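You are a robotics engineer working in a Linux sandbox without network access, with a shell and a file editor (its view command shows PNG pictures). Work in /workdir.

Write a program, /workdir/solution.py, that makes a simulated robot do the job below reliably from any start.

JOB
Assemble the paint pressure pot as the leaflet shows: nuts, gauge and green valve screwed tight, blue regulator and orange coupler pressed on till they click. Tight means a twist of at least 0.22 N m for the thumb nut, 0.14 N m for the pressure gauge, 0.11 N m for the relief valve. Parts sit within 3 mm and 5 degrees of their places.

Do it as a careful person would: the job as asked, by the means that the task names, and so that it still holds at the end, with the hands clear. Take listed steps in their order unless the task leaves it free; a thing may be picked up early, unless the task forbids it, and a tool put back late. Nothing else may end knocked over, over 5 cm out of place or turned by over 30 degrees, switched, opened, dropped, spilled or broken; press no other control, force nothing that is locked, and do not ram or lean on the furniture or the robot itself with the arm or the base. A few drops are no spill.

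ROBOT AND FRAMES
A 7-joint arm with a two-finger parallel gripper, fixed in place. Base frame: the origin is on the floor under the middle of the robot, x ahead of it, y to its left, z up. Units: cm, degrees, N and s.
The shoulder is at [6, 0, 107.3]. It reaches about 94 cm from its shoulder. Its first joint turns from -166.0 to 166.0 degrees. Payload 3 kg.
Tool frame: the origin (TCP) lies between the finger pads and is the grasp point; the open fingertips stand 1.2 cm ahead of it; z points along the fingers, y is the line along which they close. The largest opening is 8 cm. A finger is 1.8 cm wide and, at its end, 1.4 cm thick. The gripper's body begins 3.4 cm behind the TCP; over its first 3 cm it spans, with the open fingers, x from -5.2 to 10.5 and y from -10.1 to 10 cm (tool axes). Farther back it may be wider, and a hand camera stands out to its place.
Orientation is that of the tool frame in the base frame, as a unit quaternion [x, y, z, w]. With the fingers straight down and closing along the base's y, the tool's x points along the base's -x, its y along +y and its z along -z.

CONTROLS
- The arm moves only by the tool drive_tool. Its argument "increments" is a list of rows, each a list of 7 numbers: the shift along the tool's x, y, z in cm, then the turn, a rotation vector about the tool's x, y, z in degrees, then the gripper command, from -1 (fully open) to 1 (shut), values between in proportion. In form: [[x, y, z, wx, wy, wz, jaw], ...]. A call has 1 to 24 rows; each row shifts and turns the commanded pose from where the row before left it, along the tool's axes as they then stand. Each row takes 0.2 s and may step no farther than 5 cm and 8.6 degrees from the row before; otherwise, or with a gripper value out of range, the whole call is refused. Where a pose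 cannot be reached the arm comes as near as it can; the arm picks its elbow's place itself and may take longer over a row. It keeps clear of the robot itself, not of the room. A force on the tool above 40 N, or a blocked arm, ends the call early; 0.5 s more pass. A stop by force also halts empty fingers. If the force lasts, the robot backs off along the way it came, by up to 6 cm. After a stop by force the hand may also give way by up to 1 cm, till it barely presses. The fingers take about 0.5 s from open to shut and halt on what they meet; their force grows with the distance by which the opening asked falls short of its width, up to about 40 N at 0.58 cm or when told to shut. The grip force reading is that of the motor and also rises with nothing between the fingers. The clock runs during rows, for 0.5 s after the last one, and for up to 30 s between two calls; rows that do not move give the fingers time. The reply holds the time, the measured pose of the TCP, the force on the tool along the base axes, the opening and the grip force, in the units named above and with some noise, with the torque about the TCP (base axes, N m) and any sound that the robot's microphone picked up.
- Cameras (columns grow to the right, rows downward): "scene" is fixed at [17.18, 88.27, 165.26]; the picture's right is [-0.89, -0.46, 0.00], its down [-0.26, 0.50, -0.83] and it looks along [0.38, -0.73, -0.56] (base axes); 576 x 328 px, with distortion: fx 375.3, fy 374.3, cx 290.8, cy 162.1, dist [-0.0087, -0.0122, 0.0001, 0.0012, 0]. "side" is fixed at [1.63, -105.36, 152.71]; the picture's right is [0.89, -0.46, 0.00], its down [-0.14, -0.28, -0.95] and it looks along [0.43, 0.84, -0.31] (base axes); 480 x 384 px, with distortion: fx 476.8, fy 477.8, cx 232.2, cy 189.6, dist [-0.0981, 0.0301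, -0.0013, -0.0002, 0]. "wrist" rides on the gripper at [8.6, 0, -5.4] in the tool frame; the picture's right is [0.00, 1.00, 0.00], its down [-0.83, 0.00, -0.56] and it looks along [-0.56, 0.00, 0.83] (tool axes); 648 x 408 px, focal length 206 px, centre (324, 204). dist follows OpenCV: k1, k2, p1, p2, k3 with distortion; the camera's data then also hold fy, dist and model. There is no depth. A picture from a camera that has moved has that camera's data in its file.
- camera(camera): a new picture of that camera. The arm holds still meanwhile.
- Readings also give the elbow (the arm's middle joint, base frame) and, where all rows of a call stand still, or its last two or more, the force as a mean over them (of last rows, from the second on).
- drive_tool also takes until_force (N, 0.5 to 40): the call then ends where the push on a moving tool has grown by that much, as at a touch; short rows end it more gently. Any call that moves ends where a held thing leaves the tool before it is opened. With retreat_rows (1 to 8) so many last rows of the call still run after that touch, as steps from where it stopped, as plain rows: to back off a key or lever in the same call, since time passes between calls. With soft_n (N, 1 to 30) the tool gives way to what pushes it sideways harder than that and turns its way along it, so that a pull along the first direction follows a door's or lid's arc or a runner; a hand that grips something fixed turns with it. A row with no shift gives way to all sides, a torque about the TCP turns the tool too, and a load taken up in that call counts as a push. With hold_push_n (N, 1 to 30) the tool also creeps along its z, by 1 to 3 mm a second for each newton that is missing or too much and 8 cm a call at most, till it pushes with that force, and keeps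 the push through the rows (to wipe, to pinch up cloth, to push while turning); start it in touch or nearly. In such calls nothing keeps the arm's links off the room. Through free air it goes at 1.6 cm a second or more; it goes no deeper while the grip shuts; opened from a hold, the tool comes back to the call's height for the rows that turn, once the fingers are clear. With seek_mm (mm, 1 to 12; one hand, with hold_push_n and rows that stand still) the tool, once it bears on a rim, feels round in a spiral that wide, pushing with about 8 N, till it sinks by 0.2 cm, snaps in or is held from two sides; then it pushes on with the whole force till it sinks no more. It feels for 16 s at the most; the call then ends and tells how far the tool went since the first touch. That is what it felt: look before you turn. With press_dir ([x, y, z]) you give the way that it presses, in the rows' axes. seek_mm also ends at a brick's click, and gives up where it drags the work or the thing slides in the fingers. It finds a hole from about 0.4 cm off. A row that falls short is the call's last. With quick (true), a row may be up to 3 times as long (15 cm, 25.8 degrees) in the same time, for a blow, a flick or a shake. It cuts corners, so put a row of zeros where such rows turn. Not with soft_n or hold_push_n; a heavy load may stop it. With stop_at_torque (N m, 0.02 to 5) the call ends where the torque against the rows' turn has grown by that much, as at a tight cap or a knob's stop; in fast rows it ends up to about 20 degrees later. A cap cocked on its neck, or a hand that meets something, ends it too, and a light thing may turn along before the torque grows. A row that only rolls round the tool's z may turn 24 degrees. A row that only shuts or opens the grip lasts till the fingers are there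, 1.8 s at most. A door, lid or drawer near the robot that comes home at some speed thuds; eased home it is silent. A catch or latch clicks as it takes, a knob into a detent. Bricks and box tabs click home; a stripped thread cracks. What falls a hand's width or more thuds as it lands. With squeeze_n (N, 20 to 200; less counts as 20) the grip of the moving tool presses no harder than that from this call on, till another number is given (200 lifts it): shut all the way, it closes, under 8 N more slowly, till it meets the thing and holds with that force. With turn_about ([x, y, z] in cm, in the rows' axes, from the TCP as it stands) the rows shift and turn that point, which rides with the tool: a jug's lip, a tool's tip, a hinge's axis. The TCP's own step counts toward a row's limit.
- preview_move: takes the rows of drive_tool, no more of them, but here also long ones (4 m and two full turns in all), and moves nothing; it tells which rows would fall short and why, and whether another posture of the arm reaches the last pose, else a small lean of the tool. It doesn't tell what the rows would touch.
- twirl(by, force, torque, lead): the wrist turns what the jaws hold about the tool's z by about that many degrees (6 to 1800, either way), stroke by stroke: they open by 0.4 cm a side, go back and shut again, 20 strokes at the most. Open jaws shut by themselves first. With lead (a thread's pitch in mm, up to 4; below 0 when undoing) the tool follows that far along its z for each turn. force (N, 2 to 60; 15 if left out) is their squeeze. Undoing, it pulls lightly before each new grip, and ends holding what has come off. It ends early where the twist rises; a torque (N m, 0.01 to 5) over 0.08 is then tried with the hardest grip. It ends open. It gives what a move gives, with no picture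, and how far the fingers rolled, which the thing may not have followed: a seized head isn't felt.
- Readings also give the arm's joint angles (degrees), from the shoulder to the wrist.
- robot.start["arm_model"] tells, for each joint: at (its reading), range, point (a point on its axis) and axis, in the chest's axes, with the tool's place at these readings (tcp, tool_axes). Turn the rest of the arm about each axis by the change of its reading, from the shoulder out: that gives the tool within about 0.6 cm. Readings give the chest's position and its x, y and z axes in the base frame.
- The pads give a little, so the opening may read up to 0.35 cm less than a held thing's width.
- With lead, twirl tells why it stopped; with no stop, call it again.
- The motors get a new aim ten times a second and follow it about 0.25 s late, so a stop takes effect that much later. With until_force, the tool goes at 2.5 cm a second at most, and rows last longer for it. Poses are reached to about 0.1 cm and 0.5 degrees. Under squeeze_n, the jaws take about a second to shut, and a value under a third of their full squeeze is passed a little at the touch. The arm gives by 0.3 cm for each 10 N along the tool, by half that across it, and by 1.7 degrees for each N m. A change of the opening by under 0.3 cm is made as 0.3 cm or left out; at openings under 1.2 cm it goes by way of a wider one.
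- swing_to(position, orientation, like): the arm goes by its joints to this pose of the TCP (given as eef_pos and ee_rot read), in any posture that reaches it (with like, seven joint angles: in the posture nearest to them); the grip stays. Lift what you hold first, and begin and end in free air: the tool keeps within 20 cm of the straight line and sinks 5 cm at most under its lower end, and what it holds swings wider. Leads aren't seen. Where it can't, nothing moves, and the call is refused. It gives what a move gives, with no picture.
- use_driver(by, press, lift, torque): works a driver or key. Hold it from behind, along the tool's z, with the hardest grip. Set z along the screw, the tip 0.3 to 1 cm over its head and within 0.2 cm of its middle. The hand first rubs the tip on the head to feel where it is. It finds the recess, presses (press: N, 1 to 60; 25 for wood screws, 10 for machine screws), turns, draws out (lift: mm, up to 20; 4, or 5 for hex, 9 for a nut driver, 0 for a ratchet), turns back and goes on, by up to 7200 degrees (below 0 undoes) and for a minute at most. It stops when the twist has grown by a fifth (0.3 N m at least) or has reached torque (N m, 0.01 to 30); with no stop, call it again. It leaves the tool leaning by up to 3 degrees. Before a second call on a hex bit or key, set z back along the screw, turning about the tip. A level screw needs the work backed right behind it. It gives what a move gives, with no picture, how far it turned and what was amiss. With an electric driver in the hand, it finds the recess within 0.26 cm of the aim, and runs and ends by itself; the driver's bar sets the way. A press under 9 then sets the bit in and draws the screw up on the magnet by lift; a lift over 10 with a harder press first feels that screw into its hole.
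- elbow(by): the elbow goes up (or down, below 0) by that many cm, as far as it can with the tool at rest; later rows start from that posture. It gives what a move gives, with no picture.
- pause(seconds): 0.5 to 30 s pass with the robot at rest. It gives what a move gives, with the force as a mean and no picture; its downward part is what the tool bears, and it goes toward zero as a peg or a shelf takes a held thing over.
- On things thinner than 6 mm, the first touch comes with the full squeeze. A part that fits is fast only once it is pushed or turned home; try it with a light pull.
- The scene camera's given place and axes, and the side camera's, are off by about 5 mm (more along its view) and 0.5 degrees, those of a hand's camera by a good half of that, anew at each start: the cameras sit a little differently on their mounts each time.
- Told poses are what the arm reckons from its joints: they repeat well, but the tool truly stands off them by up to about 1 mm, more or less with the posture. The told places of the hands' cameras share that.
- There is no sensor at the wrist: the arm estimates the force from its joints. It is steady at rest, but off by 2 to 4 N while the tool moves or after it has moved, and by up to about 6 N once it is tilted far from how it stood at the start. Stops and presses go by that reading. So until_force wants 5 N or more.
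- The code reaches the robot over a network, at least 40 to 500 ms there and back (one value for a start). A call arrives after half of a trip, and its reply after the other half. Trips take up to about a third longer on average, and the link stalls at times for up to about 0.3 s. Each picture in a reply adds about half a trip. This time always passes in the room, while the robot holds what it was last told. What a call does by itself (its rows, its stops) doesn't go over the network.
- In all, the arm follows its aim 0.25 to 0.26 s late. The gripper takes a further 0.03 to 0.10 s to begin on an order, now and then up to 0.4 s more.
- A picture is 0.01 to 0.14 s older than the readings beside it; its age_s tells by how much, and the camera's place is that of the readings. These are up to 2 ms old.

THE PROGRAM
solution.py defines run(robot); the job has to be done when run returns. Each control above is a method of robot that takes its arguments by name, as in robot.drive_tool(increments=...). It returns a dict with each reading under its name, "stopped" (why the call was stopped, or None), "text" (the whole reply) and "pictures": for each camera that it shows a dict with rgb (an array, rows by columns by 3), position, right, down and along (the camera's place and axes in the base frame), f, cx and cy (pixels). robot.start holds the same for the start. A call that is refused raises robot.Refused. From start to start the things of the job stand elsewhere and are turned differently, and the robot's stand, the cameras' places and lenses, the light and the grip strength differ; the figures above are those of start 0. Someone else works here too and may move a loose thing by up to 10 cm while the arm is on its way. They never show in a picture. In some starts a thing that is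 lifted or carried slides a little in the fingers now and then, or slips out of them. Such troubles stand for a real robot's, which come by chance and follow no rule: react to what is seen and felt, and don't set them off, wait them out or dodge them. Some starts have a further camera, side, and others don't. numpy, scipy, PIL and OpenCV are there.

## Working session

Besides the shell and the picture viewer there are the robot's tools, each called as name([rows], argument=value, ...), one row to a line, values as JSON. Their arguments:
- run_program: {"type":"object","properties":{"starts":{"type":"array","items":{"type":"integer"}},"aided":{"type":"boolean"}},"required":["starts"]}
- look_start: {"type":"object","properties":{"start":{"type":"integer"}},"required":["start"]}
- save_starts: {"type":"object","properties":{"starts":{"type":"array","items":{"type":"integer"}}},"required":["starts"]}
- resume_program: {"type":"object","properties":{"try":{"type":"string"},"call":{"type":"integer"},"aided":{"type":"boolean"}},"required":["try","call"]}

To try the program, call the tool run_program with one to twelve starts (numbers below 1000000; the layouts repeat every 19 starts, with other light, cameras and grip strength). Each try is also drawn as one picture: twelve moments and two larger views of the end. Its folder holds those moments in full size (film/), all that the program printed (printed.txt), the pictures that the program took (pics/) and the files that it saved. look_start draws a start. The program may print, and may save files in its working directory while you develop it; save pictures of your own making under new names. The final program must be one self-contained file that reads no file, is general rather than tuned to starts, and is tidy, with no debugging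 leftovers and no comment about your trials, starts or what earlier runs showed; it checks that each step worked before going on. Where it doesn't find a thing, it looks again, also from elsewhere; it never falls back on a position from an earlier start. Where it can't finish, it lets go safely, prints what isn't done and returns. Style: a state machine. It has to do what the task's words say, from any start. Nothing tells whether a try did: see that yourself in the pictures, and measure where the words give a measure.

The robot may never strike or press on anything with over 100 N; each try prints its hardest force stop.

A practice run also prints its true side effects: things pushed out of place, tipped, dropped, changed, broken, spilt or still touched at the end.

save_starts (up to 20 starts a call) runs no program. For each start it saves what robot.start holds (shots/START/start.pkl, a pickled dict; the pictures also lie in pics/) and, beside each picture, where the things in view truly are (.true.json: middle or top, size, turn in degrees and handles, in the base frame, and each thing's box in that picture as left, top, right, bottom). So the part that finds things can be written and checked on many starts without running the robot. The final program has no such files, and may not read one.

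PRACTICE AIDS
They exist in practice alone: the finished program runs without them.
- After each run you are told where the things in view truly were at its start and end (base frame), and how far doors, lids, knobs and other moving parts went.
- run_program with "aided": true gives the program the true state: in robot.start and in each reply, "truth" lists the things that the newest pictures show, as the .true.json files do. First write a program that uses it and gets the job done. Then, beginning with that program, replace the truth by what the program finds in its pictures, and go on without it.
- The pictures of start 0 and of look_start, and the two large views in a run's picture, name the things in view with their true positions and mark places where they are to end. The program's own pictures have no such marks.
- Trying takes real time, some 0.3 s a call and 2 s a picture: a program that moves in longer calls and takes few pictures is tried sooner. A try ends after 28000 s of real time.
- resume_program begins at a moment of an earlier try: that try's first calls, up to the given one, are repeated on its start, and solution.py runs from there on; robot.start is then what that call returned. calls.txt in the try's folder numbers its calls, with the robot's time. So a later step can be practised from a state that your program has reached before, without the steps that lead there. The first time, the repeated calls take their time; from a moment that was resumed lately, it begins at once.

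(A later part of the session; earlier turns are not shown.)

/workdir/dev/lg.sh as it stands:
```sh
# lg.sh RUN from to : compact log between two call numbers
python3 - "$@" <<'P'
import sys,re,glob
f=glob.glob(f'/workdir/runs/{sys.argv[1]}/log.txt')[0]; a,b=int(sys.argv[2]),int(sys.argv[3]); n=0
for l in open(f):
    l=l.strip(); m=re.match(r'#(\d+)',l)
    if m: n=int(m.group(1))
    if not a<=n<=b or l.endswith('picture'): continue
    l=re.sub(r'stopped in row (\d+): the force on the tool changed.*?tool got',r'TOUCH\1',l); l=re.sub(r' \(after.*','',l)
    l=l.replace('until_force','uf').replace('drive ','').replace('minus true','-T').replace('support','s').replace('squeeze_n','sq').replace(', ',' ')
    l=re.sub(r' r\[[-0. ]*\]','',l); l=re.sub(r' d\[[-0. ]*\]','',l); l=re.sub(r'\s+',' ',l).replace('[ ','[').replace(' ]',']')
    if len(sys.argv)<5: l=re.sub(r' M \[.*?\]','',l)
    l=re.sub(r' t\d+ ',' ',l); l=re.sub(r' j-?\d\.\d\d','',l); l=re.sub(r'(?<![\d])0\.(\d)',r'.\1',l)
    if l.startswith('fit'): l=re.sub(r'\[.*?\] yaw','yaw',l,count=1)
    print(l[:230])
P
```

```bash
cd /workdir && ls && ls runs 2>/dev/null | tail -20; wc -l src/*
```

```text
dev
pics
runs
shots
solution.py
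src
src_019
src_021
src_031
src_036
start0
v
038_start205
038_start207
038_start208
038_start209
039_start203
039_start208
039_start209
040_start200
040_start203
040_start205
040_start206
040_start208
040_start209
041_start201
041_start202
041_start204
041_start207
041_start208
041_start209
041_start210
   203 src/10_geometry.py
   146 src/20_shapes.py
   372 src/30_vision.py
   209 src/40_world.py
   169 src/50_arm.py
   242 src/60_plan.py
   689 src/70_machine.py
  2030 total
```

```bash
cd /workdir && cat src/70_machine*
```

```text
# ---------------------------------------------------------------- the state machine

LEVELS = (0.0, POT_HEIGHT + 1.0, POT_HEIGHT + 2.9)      # over the board, at which a dropped part may come to rest
SURVEY_PLACES = [(0, 29, 4), (0, -29, 4), (12, -32, 4), (-6, -22, 4), (-6, 22, 4), (12, 32, 4)]
SEARCH_PLACES = [(0, 0, 0), (-10, 0, 0)] + [(x, side * y, 0) for x, y in ((-7, 17), (-7, 34), (10, 32), (24, 34))
                                            for side in (-1, 1)]


class State(Enum):
    FIND_POT = auto()
    CALIBRATE = auto()
    SURVEY = auto()
    CHOOSE = auto()
    SEARCH = auto()
    EXAMINE = auto()
    APPROACH = auto()
    MAKE_ROOM = auto()
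    GRASP = auto()
    CARRY = auto()
    REFIND_POT = auto()
    INSERT = auto()
    START_THREAD = auto()
    SCREW = auto()
    TIGHTEN = auto()
    SNUG = auto()
    REGRIP = auto()
    RELEASE = auto()
    PRESS = auto()
    VERIFY = auto()
    CENTRE = auto()
    RETRIEVE = auto()
    SET_DOWN = auto()
    RECOVER = auto()
    FINISH = auto()


class Progress:
    """How far the present step of the leaflet has got."""

    MOST_TRIES = 24

    def __init__(self):
        self.tries = 0          # fresh starts and troubles
        self.misses = 0         # times that the part did not go in
        self.failed = []        # tool poses that did not work
        self.part = None        # the loose part that is to be used
        self.grip = None        # how it is taken
        self.held = None        # its pose in the tool frame, while it is held
        self.askew = False      # it has tipped in the hand
        self.goal = None        # its pose when seated
        self.let_go = None      # the tool's pose and the part's in it, when it was let go on its seat
        self.offsets = []       # by which it was seen to lie off the middle of its seat
        self.last_seen = None   # where to begin a search for it
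        self.views = None       # the views that are left of that search
        self.turned = 0.0       # degrees screwed in
        self.fast = False       # it was felt to be tight or heard to click


class Assembly:
    """Each state is a method of the same name that returns the next state."""

    def __init__(self, robot):
        self.robot, self.arm = robot, Arm(robot)
        self.camera = Camera()
        self.home = self.arm.tool
        self.world = self.plan = None
        self.now = Progress()
        self.troubles = (Trouble, robot.Refused, ValueError, cv2.error)     # the last two: a view with nothing to fit

    def run(self):
        state = State.FIND_POT
        while state:
            try:
                state = getattr(self, state.name.lower())()
            except self.troubles as trouble:
                print(f'{state.name}: {trouble}')
                self.now.tries += 1
                state = State.RECOVER if self.now.tries <= Progress.MOST_TRIES else State.FINISH

    # ------------------------------------------------------------ shared by the states

    @property
    def left(self):
        return STEPS[len(self.world.done):] if self.world else STEPS

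    @property
    def step(self):
        return self.left[0]

    @property
    def kind(self):
        return self.step.kind

    def in_hand(self):
        """What is held, as a list of bodies."""
        return [] if self.now.held is None else [(self.kind.shape, self.arm.tool @ self.now.held)]

    def load(self):
        return np.empty((0, 3)) if self.now.held is None else carried(self.now.held, self.kind.shape.skin(2.5))

    def height(self):
        """How far what is held stands over its seat."""
        return (self.arm.tool @ self.now.held)[2, 3] - self.now.goal[2, 3]

    def look(self):
        picture = self.robot.camera(camera='wrist')['pictures']['wrist']
        sight = Sight(self.camera, picture, self.arm.tool, self.arm.gap)
        self.arm.tool = sight.tool
        return sight

    def travel(self, goal):
        self.arm.move(*self.plan.route(goal, self.load()), goal)

    def look_at(self, target, turn=0):
        """A picture of the target, or None if there is no place to take it from."""
        viewpoint = self.plan.viewpoint(target, turn, self.load())
        if viewpoint is None:
            return None
        self.travel(viewpoint)
        return self.look()

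    def take_hold(self, squeeze, anyhow=False):
        """Close the jaws gently, and harder only once they are on the part."""
        self.arm.shut(min(squeeze, 30))
        if self.arm.empty or not (anyhow or abs(self.arm.gap - self.kind.width) < 0.35):
            raise Trouble(f'the jaws closed to {self.arm.gap} cm, not on the {self.kind.name}')
        if squeeze > 30:
            self.arm.shut(squeeze)

    # ------------------------------------------------------------ getting to know the place

    def find_pot(self):
        """Look round till something like the pot shows, and check that from above."""
        arm, height = self.arm, self.home[2, 3]
        for turn in (0, 35, 70, 35, 0, -35, -70, -35):
            self.camera.balance(self.look().hand_colour(), HAND_COLOUR)
            found = search_pot(self.look(), POT, height - np.arange(14, 42, 3))
            if found.support >= 0.5:
                centre = found.frame[:3, 3]
                above = centre + polar(-3, arm.azimuth(centre), max(height - centre[2], 19))
                arm.move(*[arm.drawn_in(downward(above, arm.azimuth(centre), -12))] * 2)
                found = search_pot(sight := self.look(), POT, [centre[2]])
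                if found.support >= 0.4:
                    self.camera.balance(np.median(sight.flange_colours(found.frame), 0), FLANGE_COLOUR)
                    found = search_pot(self.look(), POT, [centre[2]])
                if found.support >= 0.75:
                    self.settle_on(found.frame)
                    return State.CALIBRATE
            azimuth = arm.azimuth(self.home[:3, 3]) + turn
            arm.move(*[downward(arm.shoulder + polar(42, azimuth, height - arm.shoulder[2]), azimuth)] * 2)
        print('The pot is nowhere to be seen.')
        return State.FINISH

    def settle_on(self, pot):
        self.world = World(pot)
        self.plan = Planner(self.arm, self.world)

    def calibrate(self):
        """Four views of the pot give its pose, the camera's true seat on the hand and its colour cast."""
        centre, sights = self.world.pot[:3, 3], []
        azimuth = self.arm.azimuth(centre)
        for out, up, turn, lean in ((-2, 16, 0, -15), (1, 11, -70, 0), (-3, 8, 0, 20), (1, 11, 80, 0)):
            self.travel(self.arm.drawn_in(downward(centre + polar(out, azimuth, up), azimuth + turn, lean)))
            sights.append(self.look())
        self.camera.correction = np.eye(4)
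        start = shifted(towards_red(sights, centre + 0.8 * UP), -0.8 * UP)
        found = fit(sights, POT, start, (2, 2, 2, 0, 0, 10), spans=(12, 6, 3, 2, 2),
                    camera_leeway=(0.3, 0.3, 0.3, 0.4, 0.4, 0.4))
        if found.support < 0.8:
            self.camera.correction, self.world = np.eye(4), None
            raise Trouble('the views of the pot do not agree')
        steel = np.median(np.vstack([sight.flange_colours(found.frame) for sight in sights]), 0)
        self.camera.balance(steel, FLANGE_COLOUR)
        self.settle_on(found.frame)
        return State.SURVEY

    def survey(self):
        """Find the parts on both sides of the pot; while any is missing, look from other sides."""
        world = self.world
        for turn, target in itertools.product((0, 80, -60), SURVEY_PLACES):
            if sight := self.look_at(carried(world.board, target), turn):
                world.update(sight)
                for kind in KINDS.values():
                    world.search(sight, kind, world.floor + kind.stand.height)
            if not world.missing():
                break
        world.note_stands()
        return State.CHOOSE

    def refind_pot(self):
        """The pot is not where it was: look for it from above."""
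        world = self.world
        shape, place = world.landmark()
        top = world.pot @ place
        hang = max(self.load()[:, 2], default=1.2)
        for offset in ((0, 0), (-3, 14), (-3, -14), (-12, 0)):
            above = top[:3, 3] + world.board[:3, :3] @ (*offset, hang + 12)
            self.travel(self.arm.drawn_in(pose(above, self.arm.tool[:3, :3])))
            sight = self.look()
            found = search_pot(sight, shape, [top[2, 3]], self.in_hand())
            if found.support >= LEAST_SUPPORT and abs(found.frame[2, 3] - top[2, 3]) < 1.5:
                world.pot = shifted(found.frame, (top[2, 3] - found.frame[2, 3]) * UP) @ inverse(place)
                if world.follow_pot(sight, self.in_hand()):
                    return State.CARRY if self.in_hand() else State.REGRIP if self.now.turned else State.VERIFY
        raise Trouble('the pot is out of sight')

    # ------------------------------------------------------------ fetching a part

    def choose(self):
        now, world = self.now, self.world
        if not self.left or now.tries > Progress.MOST_TRIES:
            return State.FINISH
        if self.kind in world.missing():
            return State.SEARCH
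        now.part = min((part for part in world.loose if part.kind is self.kind),
                       key=lambda part: (part.sure, apart(part.frame, world.pot) + 10 * part.refusals))
        if not now.part.sure:
            return State.EXAMINE
        now.tries, now.last_seen, now.views = now.tries + 1, now.part.middle, None
        return State.APPROACH

    def search(self):
        """Look round the part's last place, then over the pot and all of the board, at last on the bench too."""
        world, now = self.world, self.now
        if now.views is None:
            last = world.pot[:3, 3] if now.last_seen is None else now.last_seen
            places = sorted(carried(world.board, SEARCH_PLACES), key=lambda place: np.linalg.norm(place - last))
            now.views = [(0, last), (90, last), *itertools.product((0, 110), places)]
        while now.views:
            turn, place = now.views.pop(0)
            if sight := self.look_at(np.array([*place[:2], world.floor + 3]), turn):
                world.update(sight)
                for level in LEVELS + (-BENCH_DEPTH,) * (turn > 90):
                    world.search_lost(sight, self.kind, world.floor + level)
                if self.kind not in world.missing():
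                    return State.CHOOSE
        print(f'A {self.kind.name} is nowhere to be seen.')
        return State.FINISH

    def examine(self):
        """Look at a doubtful part from three sides."""
        part = self.now.part
        views = (self.look_at(part.middle, turn) for turn in (0, 75, -70, 150, 35))
        sights = list(itertools.islice(filter(None, views), 3))
        if sights:
            self.world.confirm(sights, part)
        else:
            self.world.loose.remove(part)
        return State.CHOOSE

    def approach(self):
        """Go over the part and see that it is still there."""
        now = self.now
        now.grip = self.plan.grasp(now.part, self.step, now.failed)
        if now.grip is None:
            return State.MAKE_ROOM
        self.arm.jaw = 1 - now.grip.opening / 4
        now.failed.append(now.grip.tool)
        self.travel(self.arm.drawn_in(self.off_grip(STAND_OFF + 5)))
        now.failed.pop()
        return State.GRASP if self.keeps_still(1.0) else State.CHOOSE

    def off_grip(self, distance):
        return shifted(self.now.grip.tool, distance * self.now.grip.way)

    def keeps_still(self, limit):
        """Look at the chosen part, and move the grip with it. False if it is gone or the grip no longer suits."""
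        now, before = self.now, self.now.part.frame
        self.world.update(self.look(), now.part)
        if now.part not in self.world.loose or np.abs(now.part.frame - before)[:3, 3].max() > limit:
            return False
        now.grip = now.grip._replace(tool=now.part.frame @ inverse(before) @ now.grip.tool)
        return self.plan.crowding(self.off_grip(0.1), now.grip.opening, self.world.bodies()) < np.inf

    def make_room(self):
        """The hand does not get at the part. If the pot is in the way, slide that aside a little."""
        arm, world = self.arm, self.world
        touch, shift = self.plan.push(self.now.part)
        if touch is None:
            self.now.part.refusals += 1
            raise Trouble(f'there is no room to grip the {self.kind.name}')
        arm.shut(200)
        self.travel(shifted(touch, -2 * unit(shift)))
        arm.feel(shifted(touch, shift), step=0.3, force=arm.SHOVE)
        world.pot = shifted(world.pot, max((arm.tool - touch)[:3, 3] @ unit(shift), 0) * unit(shift))
        arm.follow([shifted(arm.tool, -2 * unit(shift))])
        self.now.part.sure = False
        sight = self.look_at(world.pot[:3, 3])
        return State.CHOOSE if sight and world.follow_pot(sight) else State.REFIND_POT

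    def grasp(self):
        arm, now, kind, part = self.arm, self.now, self.kind, self.now.part
        now.failed.append(now.grip.tool)
        self.travel(self.off_grip(STAND_OFF))
        if not self.keeps_still(0.8):
            return State.CHOOSE
        if arm.feel(self.off_grip(0.6)):
            raise Trouble('the fingers met something')
        if arm.feel(now.grip.tool, step=0.15):
            arm.move(shifted(arm.tool, 0.1 * UP))
        rough = now.grip.detours == ROUGH
        self.take_hold(30 if rough else kind.squeeze, rough)
        held, gap = inverse(arm.tool) @ part.frame, arm.gap
        held[1, 3] = (inverse(now.grip.tool) @ part.frame)[1, 3]    # the jaws centre what they close on
        snagged = arm.feel(shifted(arm.tool, kind.lift * now.grip.way), force=arm.SNAG)
        if snagged or arm.empty or (arm.gap < gap - 0.4 and not rough):
            if not arm.empty:
                arm.feel(now.grip.tool, step=0.3)
            raise Trouble(f'the {kind.name} did not come up with the hand')
        now.failed.pop()
        self.world.loose.remove(part)
        now.held, now.misses, now.askew = held, 0, False
        return State.SET_DOWN if now.grip.detours else State.CARRY

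    def carry(self):
        """Take the part over its seat, and measure both there."""
        now, world = self.now, self.world
        goal = self.plan.placing(self.step, now.held, now.failed)[1]
        if goal is None:
            return State.SET_DOWN
        turn = inverse(world.seat(self.step)) @ goal
        sights = self.views_of_held(shifted(goal, (self.kind.entry + HOVER) * UP) @ inverse(now.held))
        if not self.measure_held(sights):
            now.askew = True
            raise Trouble(f'the {self.kind.name} does not sit in the hand as it should')
        if not world.follow_pot(sights[-1], self.in_hand()):
            now.tries += 1
            return State.REFIND_POT if now.tries <= Progress.MOST_TRIES else State.FINISH
        now.goal = world.seat(self.step) @ turn
< truncated lines 330-376 >
...ong:
            self.measure_swing(sights)
        return True

    def set_down(self):
        """Put the part on the board to take it afresh: upright if the grip allows it, or else on its side."""
        arm, now, kind = self.arm, self.now, self.kind
        tilts = [tilt(now.part.frame)] if now.grip.detours == ROUGH else [0, kind.lying]
        tool = self.plan.free_spot(self.step, now.held, tilts[-1:] if kind.long and now.askew else tilts)
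        if tool is None:
            raise Trouble(f'there is no free place for the {kind.name}')
        if kind.stand is BLOCK and tilt(tool @ now.held) < 20:
            self.into_block(tool @ now.held)
        else:
            self.travel(shifted(tool, kind.lift * UP))
            if not arm.feel(shifted(tool, 1.0 * UP)):
                arm.feel(shifted(tool, -0.3 * UP), step=0.12, force=arm.LIGHT_TOUCH)
        if arm.empty:
            raise Trouble(f'the {kind.name} has left the hand')
        now.part, now.held = Part(kind, arm.tool @ now.held, sure=False), None
        now.last_seen = now.part.middle
        self.world.loose.append(now.part)
        arm.let_go()
        arm.feel(arm.tool @ pose(-STAND_OFF * UP))
        return State.CHOOSE

    def into_block(self, frame):
        """Stand the tube in its block, at this pose."""
        arm, now, lift = self.arm, self.now, self.kind.lift * UP
        self.measure_held(self.views_of_held(shifted(frame, lift) @ inverse(now.held)))
        tool = frame @ inverse(now.held)
        self.travel(shifted(tool, lift))
        arm.creep(tool[:3, 3])
        if arm.feel(shifted(arm.tool, -2 * UP), step=0.1, force=arm.LIGHT_TOUCH):
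            arm.peck(tool[:3, 3])
        arm.feel(shifted(arm.tool, (tool[2, 3] - 0.2 - arm.tool[2, 3]) * UP), step=0.25)
        if arm.tool[2, 3] > tool[2, 3] + 2:
            now.askew = True
            arm.rise(2)
            raise Trouble(f'the {self.kind.name} does not go into its block')

    # ------------------------------------------------------------ fitting it

    def insert(self):
        arm, now, kind = self.arm, self.now, self.kind
        if kind.keyed:
            now.goal = now.goal @ pose(axes=spin((0, 0.6, -0.6)[now.misses % 3]))
        tool = now.goal @ inverse(now.held)
        now.misses += 1
        for over in (1.1, 0.85, 0.6, 0.35):
            if arm.feel(shifted(tool, (kind.entry + over) * UP)):
                raise Trouble(f'the {kind.name} met something over its seat')
            error = inverse(now.goal) @ arm.tool @ now.held
            if over < 1 and np.linalg.norm(error[:2, 3]) + kind.keyed * STUD_CIRCLE * abs(error[1, 0]) < 0.05:
                break
        lowest, hanging = self.plan.lowest(self.step, tool), arm.force[2]
        end = lowest - 0.25 * (lowest == kind.rest)
        slack = min(0.3, (kind.entry - kind.rest) / 2)
        self.sink((max(kind.entry - 0.5, end), end + 0.6, end), hanging)
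        if self.height() > lowest + slack:
            if not kind.long:
                arm.seek()
            elif self.height() > kind.entry - 1:
                arm.peck(tool[:3, 3])
            for _ in range(3 if kind.long else 1):
                if apart(arm.tool, tool) < 0.7 and self.height() > lowest:
                    self.sink((end + 0.6, end), hanging)
        if self.height() > lowest + slack + 0.15 or apart(arm.tool, tool) > 0.7:
            now.failed.append(tool)
            raise Trouble(f'the {kind.name} does not go in')
        if kind.wall:
            arm.creep(tool[:3, 3])
        return State.START_THREAD if kind.thread else State.RELEASE

    def sink(self, heights, hanging):
        """Lower what is held straight down through these heights over its seat, till it bears on something."""
        arm = self.arm
        for height in heights:
            drop = self.height() - height
            if arm.force[2] > hanging + 4:
                return
            if drop > 0.05:
                step, force = (0.4, arm.TOUCH) if drop > 1.6 else (0.1, arm.LIGHT_TOUCH)
                if arm.feel(shifted(arm.tool, -drop * UP), step=step, force=force):
                    return

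    def start_thread(self):
        """Turn the part about its own axis without letting go, and try it with a light pull."""
        arm, now = self.arm, self.now
        axis, roll, pitch = pose((arm.tool @ now.held)[:3, 3]), arm.roll, self.kind.thread.pitch
        arm.follow([axis @ pose(-(0.08 + pitch * angle / 360) * UP, spin(-angle)) @ inverse(axis) @ arm.tool
                    for angle in np.arange(0, arm.roll_range[1] - 12 - roll, 8)], stop_at_torque=0.4)
        turned, before = arm.roll - roll, arm.tool
        arm.feel(shifted(before, 0.6 * UP), step=0.1)
        if arm.tool[2, 3] - before[2, 3] > 0.4:
            raise Trouble('the thread did not take')
        now.turned = turned
        now.goal = pose((*(before @ now.held)[:2, 3], now.goal[2, 3]))
        now.held = None
        arm.move(before)
        return State.SCREW

    def on_thread(self):
        """The upright tool pose on the part that is being screwed in, with the wrist's roll as it stands."""
        kind = self.kind
        height = kind.grip + max(kind.rest - kind.thread.pitch * self.now.turned / 360, 0)
        return downward(self.now.goal[:3, 3] + height * UP, self.arm.heading(self.arm.tool)[1])

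    def screw(self):
        """Long strokes with a light grip, till about half a turn is left."""
        arm, now, thread = self.arm, self.now, self.kind.thread
        while (left := 360 * thread.turns - 130 - now.turned) > 60:
            arm.open(self.kind.opening)
            arm.turn(-min(thread.stroke, arm.roll - arm.roll_range[0] - 15))
            arm.move(self.on_thread())
            self.take_hold(20)
            roll = arm.roll
            arm.turn(min(left, arm.roll_range[1] - 12 - roll), stop_at_torque=0.35)
            now.turned += arm.roll - roll
            if arm.stopped and arm.roll - roll < 60:
                break
        return State.TIGHTEN

    def tighten(self):
        arm, kind = self.arm, self.kind
        arm.open(kind.opening)
        arm.turn(-kind.thread.stroke / 2 if arm.roll > 0 else 0)
        for _ in range(5):
            arm.move(self.on_thread())
            arm.twirl(240, kind.thread)
            if arm.gap < kind.width - 0.5:
                raise Trouble(f'the {kind.name} is not between the jaws')
            if 'rose to the torque' in (arm.stopped or ''):
                return State.SNUG
        raise Trouble(f'the {kind.name} does not come tight')

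    def snug(self):
        """The twist is only an estimate, so add a short, slow turn; the pads slip before it gets too hard."""
        arm, thread = self.arm, self.kind.thread
        if arm.roll > arm.roll_range[1] - 65:
            arm.turn(-thread.stroke / 4)
        arm.move(self.on_thread())
        self.take_hold(thread.squeeze)
        arm.turn(48, step=4, stop_at_torque=2 * thread.torque)
        self.now.fast = True
        return State.RELEASE

    def regrip(self):
        """After trouble with a part on its thread: see whether it is still there, and go back to it."""
        arm, now = self.arm, self.now
        sight = self.look()
        if not self.world.follow_pot(sight):
            return State.REFIND_POT
        if self.seated(sight, self.kind.rest + 0.3) is None:
            now.turned = 0
            return State.CHOOSE
        now.goal = self.world.seat(self.step)
        self.travel(shifted(self.on_thread(), STAND_OFF * UP))
        if arm.feel(self.on_thread()):
            raise Trouble('the fingers met something')
        return State.SCREW

    def release(self):
        arm, now = self.arm, self.now
        if now.held is not None:
            now.goal = pose((*(arm.tool @ now.held)[:2, 3], now.goal[2, 3]))
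            now.let_go, now.held = (arm.tool, now.held), None
        now.last_seen = self.world.seat(self.step)[:3, 3]
        arm.open(self.kind.opening)
        arm.rise(STAND_OFF + 0.5)
        return State.PRESS if self.kind.clicks else State.VERIFY

    def press(self):
        """Push on the part's top with a fingertip, harder each time, till it clicks."""
        arm, now = self.arm, self.now
        top = now.goal[:3, 3] + (self.kind.shape.height + self.kind.rest) * UP
        touch = downward(top + 1.2 * UP, arm.heading(arm.tool)[1]) @ pose((0, 0.55, 0))
        arm.shut(200)
        arm.move(shifted(touch, 1.0 * UP))
        arm.sounds.clear()
        for force, step in ((24, 0.1), (36, 0.1), (38, 0.25), (38, 0.5)):
            arm.move(shifted(touch, 0.4 * UP))
            arm.follow([shifted(touch, -2.0 * UP)], step, until_force=force)
            depth = touch[2, 3] - arm.tool[2, 3]
            arm.follow([shifted(arm.tool, 1.0 * UP)])
            now.fast = any('snap' in sound or 'click' in sound for sound in arm.sounds)
            if now.fast or depth > 0.8:
                break
        arm.rise(2)
        arm.open(self.kind.opening)
        if not now.fast:
            raise Trouble(f'the {self.kind.name} did not click')
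        return State.VERIFY

    def seated(self, sight, highest=0.3):
        """The part's pose if the picture shows it on its seat, no higher over it than given; else None."""
        kind, seat = self.kind, self.world.seat(self.step)
        lean, turn = 2 * kind.large, min(kind.period / 6, 12)
        fits = []
        for start in kind.turnings(seat):
            for over, spans in ((0.0, (3, 2)), (0.0, (6, 3, 2)), (highest + 0.6, (6, 3, 2))):
                found = fit([sight], kind.shape, shifted(start, over * UP), (0.2, 0.2, 0.15, lean, lean, turn),
                            self.world.assembly(), spans)
                fits.append(found._replace(support=found.support - 0.1 * bool(over)))
        frame, support, _ = best_of(fits)
        flat = kind.shape.height < 1     # even when cocked, a ring shows much of a seated one's outline
        clear = support >= max(0.45, flat * (0.85 - 0.07 * self.now.tries))
        placed = apart(frame, seat) < 0.3 + 0.3 * kind.large and frame[2, 3] - seat[2, 3] < highest
        return frame if clear and placed and tilt(frame) < 2.5 else None

    def verify(self):
        """Look at the part on its seat, if need be from other sides."""
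        world, now, step, kind = self.world, self.now, self.step, self.kind
        for turn in (0 if kind.wall else None, 40, 150):
            target = np.array([*world.seat(step)[:2, 3], world.pot[2, 3] - 2])
            sight = self.look() if turn is None else self.look_at(target, turn)
            if not sight or not (kind.keyed or world.follow_pot(sight, [(kind.shape, world.seat(step))])):
                continue
            frame = self.seated(sight)
            if frame is None and not (now.fast and turn):
                continue
            if kind.wall and apart(frame, world.seat(step)) > 0.11 + 0.01 * len(now.offsets) ** 2:
                now.offsets.append((frame - world.seat(step))[:3, 3] * (1, 1, 0))
                return State.CENTRE
            world.done.append(step)
            world.follow_pot(sight)
            self.now = Progress()
            print(f'Done: {step.title}.')
            return State.CHOOSE
        raise Trouble(f'the {kind.name} is not on its seat')

    def back_to(self, tool):
        """Lower the open hand to a grip on the pot."""
        self.travel(shifted(tool, STAND_OFF * UP))
        if self.arm.feel(shifted(tool, 0.6 * UP)) or self.arm.feel(tool, step=0.15):
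            self.arm.move(shifted(self.arm.tool, 0.1 * UP))

    def centre(self):
        """Take a ring or cup where it was let go, and slide it to the middle of its seat."""
        arm, now, kind = self.arm, self.now, self.kind
        if now.let_go is None:
            held = inverse(downward((0, kind.wall, kind.grip), 0))
            tool = self.plan.placing(self.step, held)[1] @ inverse(held)
            now.let_go = shifted(tool, now.offsets[-1] + self.plan.lowest(self.step, tool) * UP), held
        tool, held = now.let_go
        self.back_to(tool)
        arm.creep(tool[:3, 3])
        self.take_hold(20)
        arm.creep(tool[:3, 3] - now.offsets[-1])
        now.let_go = arm.tool, held
        return State.RELEASE

    def retrieve(self):
        """Take the part again where it was let go, as it does not sit right."""
        arm, now = self.arm, self.now
        (tool, held), now.let_go = now.let_go, None
        self.back_to(tool)
        self.take_hold(self.kind.squeeze)
        now.held = inverse(arm.tool) @ tool @ held
        arm.rise(self.kind.entry + HOVER)
        return State.CARRY

    # ------------------------------------------------------------ trouble, and the end

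    def recover(self):
        """Get the hand into free air, and take up the step where it can be taken up."""
        arm, now = self.arm, self.now
        if self.world is None:
            arm.move(arm.drawn_in(shifted(arm.tool, (self.home[2, 3] - arm.tool[2, 3]) * UP)))
            return State.FIND_POT
        arm.wait()
        dropped = now.held is not None and arm.empty
        if dropped:
            now.last_seen, now.held = carried(arm.tool @ now.held, self.kind.shape.middle), None
        if now.held is None:
            if now.part:
                now.part.sure = False
            arm.let_go(self.kind.opening)
            arm.rise(STAND_OFF, now.grip.way if now.grip else UP)
            if dropped and not (self.kind.thread or self.kind.clicks):
                if apart(pose(now.last_seen), self.world.seat(self.step)) < 4:
                    return State.VERIFY     # it may have fallen into place
            return State.REGRIP if now.turned else State.RETRIEVE if now.let_go else State.CHOOSE
        if now.goal is not None and apart(arm.tool @ now.held, now.goal) < 3:
            if arm.feel(shifted(arm.tool, max(self.kind.entry + HOVER - self.height(), 0.5) * UP), force=arm.SNAG):
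                now.held, now.turned = None, 90.0 * bool(self.kind.thread)      # the pot holds it fast
                return State.RECOVER
        afresh = now.askew or now.grip.detours or now.misses >= 4 or now.tries % 6 == 0
        return State.SET_DOWN if afresh else State.CARRY

    def finish(self):
        """Let go of whatever is held, clear the hand and report."""
        for action in (self.put_away, self.withdraw):
            try:
                action()
            except self.troubles as trouble:
                print(f'FINISH: {trouble}')
        print('Not done: ' + '; '.join(step.title for step in self.left) if self.left else 'The pot is assembled.')

    def put_away(self):
        if self.now.held is not None and not self.arm.empty:
            self.set_down()

    def withdraw(self):
        if self.left:
            self.now.held = None
            self.arm.let_go(self.kind.opening)
        self.arm.rise(STAND_OFF)
        if self.world:
            self.travel(self.home)


def run(robot):
    Assembly(robot).run()
```

```bash
cd /workdir && sed -n 325,380p src/70_machine.py; bash dev/lg.sh 041_start210 118 140
```

```text
            raise Trouble(f'the {self.kind.name} does not sit in the hand as it should')
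        if not world.follow_pot(sights[-1], self.in_hand()):
            now.tries += 1
            return State.REFIND_POT if now.tries <= Progress.MOST_TRIES else State.FINISH
        now.goal = world.seat(self.step) @ turn
        if self.kind.thread and self.arm.slant(now.goal @ inverse(now.held)) > 12:
            return State.SET_DOWN
        return State.INSERT

    def views_of_held(self, tool):
        """A picture at this pose; for a long part three from higher up, each with something else behind its foot."""
        sights = []
        for aside, up in ((0, 9), (-3.5, 6.5), (3.5, 4)) if self.kind.long else ((0, 0),):
            self.travel(self.arm.drawn_in(shifted(tool, aside * tool[:3, 1] + up * UP)))
            sights.append(self.look())
        return sights

    def measure_swing(self, sights):
        """Find by a long part's foot how far it has swung round its head between the jaws."""
        shape, held, angles = self.kind.shape, self.now.held, np.arange(-80, 81) / 4
        head, sight = pose(carried(held, (shape.low[0] + shape.high[0]) / 2 * UP)), sights[0]
        swung = head @ [pose(axes=rotation((0, angle, 0))) for angle in angles] @ inverse(head) @ held
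        feet, top = (sight.project((sight.tool @ frames)[..., :3, 3]) for frames in (swung, head))
        clear = np.linalg.norm(feet - top, axis=1) > 45     # the head does not hide the foot
        if clear[len(angles) // 2]:
            contrast = np.mean([foot_contrast(sight, shape, sight.tool @ swung) for sight in sights], 0)
            self.now.held = swung[(clear * contrast - 0.06 * np.sqrt(np.abs(angles))).argmax()]

    def measure_held(self, sights):
        """Fit the part in the hand, where it may have slid down or turned."""
        kind, sight = self.kind, sights[-1]
        if kind.long:
            self.measure_swing(sights)
        frame = sight.tool @ self.now.held
        about = pose(sight.tool[:3, 3], spin(bearing(sight.tool[:3, 1]) - 90))
        if kind.large:
            leeway, spans = (0.3, 0.2, 0.3, 3, 3, 4), (10, 5, 3, 2)
        else:
            leeway, spans = (0.08, 0.1, 0.3, 0.6, 0.4 if kind.long else 1.5, kind.period / 9), (5, 3, 2)
        slides = np.arange(0.3, -min(1 + kind.grip / 10, 2.3), -0.3)
        changes = [(0.0, pose())] + [(0.04, pose(slide * UP)) for slide in slides]
        changes += [(0.1, pose(axes=rotation((0, angle, 0)))) for angle in (-12, -6, -3, 3, 6, 12) if not kind.long]
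        changes += [(0.06, pose(axes=spin(angle))) for angle in (-12, -6, 6, 12) if kind.large]
        fits = []
        for doubt, change in changes:
            found = fit([sight], kind.shape, about @ change @ inverse(about) @ frame, leeway, (), spans, about)
            fits.append(found._replace(support=found.support - doubt))
        found = best_of(fits)
        if found.support < 0.4:
            return False
        self.now.held = inverse(sight.tool) @ found.frame
        if kind.long:
            self.measure_swing(sights)
        return True

    def set_down(self):
part True [60.48 -21.07 97.54] yaw -1.8 tilt .0 | -T [-.02 .03 -.04] yaw .0 true tilt 0
GRIP detours 0 opening 3.5 slant 0 way [0. 0. 1.]
== grasp pickup tube through the lid
#119 n3 d[.03 -.06 4.92] r[0. -3. 0.] -> [60.41 -21.11 114.85] F [-2.5 1.0 -.4] gap 3.65 J7 56.4
part True [60.53 -21.04 97.54] yaw -1.8 tilt .0 | -T [.03 .06 -.04] yaw .0 true tilt 0
#121 n7 d[.21 .14 3.46] uf=7 -> [60.57 -21.04 111.37] F [-.9 -1.1 1.3] gap 3.65 J7 57.3
#122 n4 d[.04 -.04 .58] uf=7 -> [60.56 -21.04 110.81] F [-1.8 .2 2.4] gap 3.65 J7 56.4
#123 n1 sq=30 -> [60.53 -21.03 110.8] F [.2 1.8 -.4] gap 1.94 J7 56.4
#124 n1 sq=200 -> [60.53 -21.03 110.8] F [.3 1.9 -.4] gap 1.94 J7 56.4
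#125 n12 d[-.28 .03 -5.69] uf=13 -> [60.51 -21.06 116.42] F [-.4 .9 -.8] gap 1.94 J7 56.3
FALSE LEAN -3.0
== carry pickup tube through the lid
#126 n19 d[30.65 8.11 -20.05] r[-0. 3. -2.] -> [60.54 11.64 135.7] F [-1.2 .1 -1.6] gap 1.94 J7 86.7
#128 n3 d[-.1 -3.55 2.46] -> [57.12 10.59 133.24] F [-.7 .2 -.8] gap .0 J7 86.4 stopped in row 3: the held thing left the tool; the commanded pose is now the measured one
CARRY: stopped in row 3: the held thing left the tool; the commanded pose is now the measured one
== recover pickup tube through the lid
#129 n3 -> [57.13 10.59 133.24] F [-.8 2.4 .3] gap .0 J7 86.4 heard: thud thud
#130 n1 sq=200 -> [57.13 10.59 133.24] F [-.7 2.3 .2] gap 3.61 J7 86.4
#131 n8 d[.01 .03 -4.] uf=13 -> [57.11 10.58 137.19] F [.8 1.0 -1.9] gap 3.61 J7 86.4
== verify pickup tube through the lid
fit CLOSED_LID yaw -.2 tilt .0 moved [.01 -.08 .02] s .99 count 272
fit TUBE yaw -.2 tilt .0 moved [0. 0. 0.] s .00 count 12
fit TUBE yaw -.2 tilt .0 moved [0. 0. 0.] s .00 count 12
fit TUBE yaw -.2 tilt .0 moved [0. 0. 0.] s .00 count 12
seated False seat | -T [44.13 40.57 106.61] yaw .0 true tilt 88
#133 n24 d[-5.47 -.67 12.04] r[9. 5. -127.] -> [61.1 12.77 124.27] F [-.5 1.6 -.9] gap 3.61 J7 -36.0
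#134 n2 d[-1.29 -.5 3.05] -> [61.85 12.95 121.01] F [-.2 -.5 -.4] gap 3.61 J7 -35.5
fit CLOSED_LID yaw .1 tilt .0 moved [-.02 .03 -.01] s .96 count 225
fit TUBE yaw .1 tilt .0 moved [0. 0. 0.] s .00 count 18
fit TUBE yaw .1 tilt .0 moved [0. 0. 0.] s .00 count 18
fit TUBE yaw .1 tilt .0 moved [0. 0. 0.] s .00 count 21
seated False seat | -T [44.11 40.6 106.61] yaw .0 true tilt 88
#136 n17 d[.09 2.71 .11] r[17. 0. -109.] -> [58.77 12.1 120.91] F [.5 2.2 -.6] gap 3.61 J7 -145.7
fit CLOSED_LID yaw .2 tilt .0 moved [-0. .02 -0.] s 1.00 count 218
fit TUBE yaw .2 tilt .0 moved [0. 0. 0.] s .00 count 17
fit TUBE yaw .2 tilt .0 moved [0. 0. 0.] s .00 count 17
fit TUBE yaw .2 tilt .0 moved [0. 0. 0.] s .00 count 21
seated False seat | -T [44.11 40.62 106.6] yaw .0 true tilt 88
VERIFY: the tube is not on its seat
== recover pickup tube through the lid
#138 n3 -> [58.77 12.1 120.91] F [.4 2.2 -.4] gap 3.61 J7 -145.6
#139 n1 sq=200 -> [58.77 12.1 120.92] F [.5 2.2 -.3] gap 3.61 J7 -145.6
#140 n8 d[.84 -0. -3.91] uf=13 -> [58.76 12.08 124.94] F [-.3 -.8 -3.2] gap 3.61 J7 -146.2
== choose pickup tube through the lid
== search pickup tube through the lid
```

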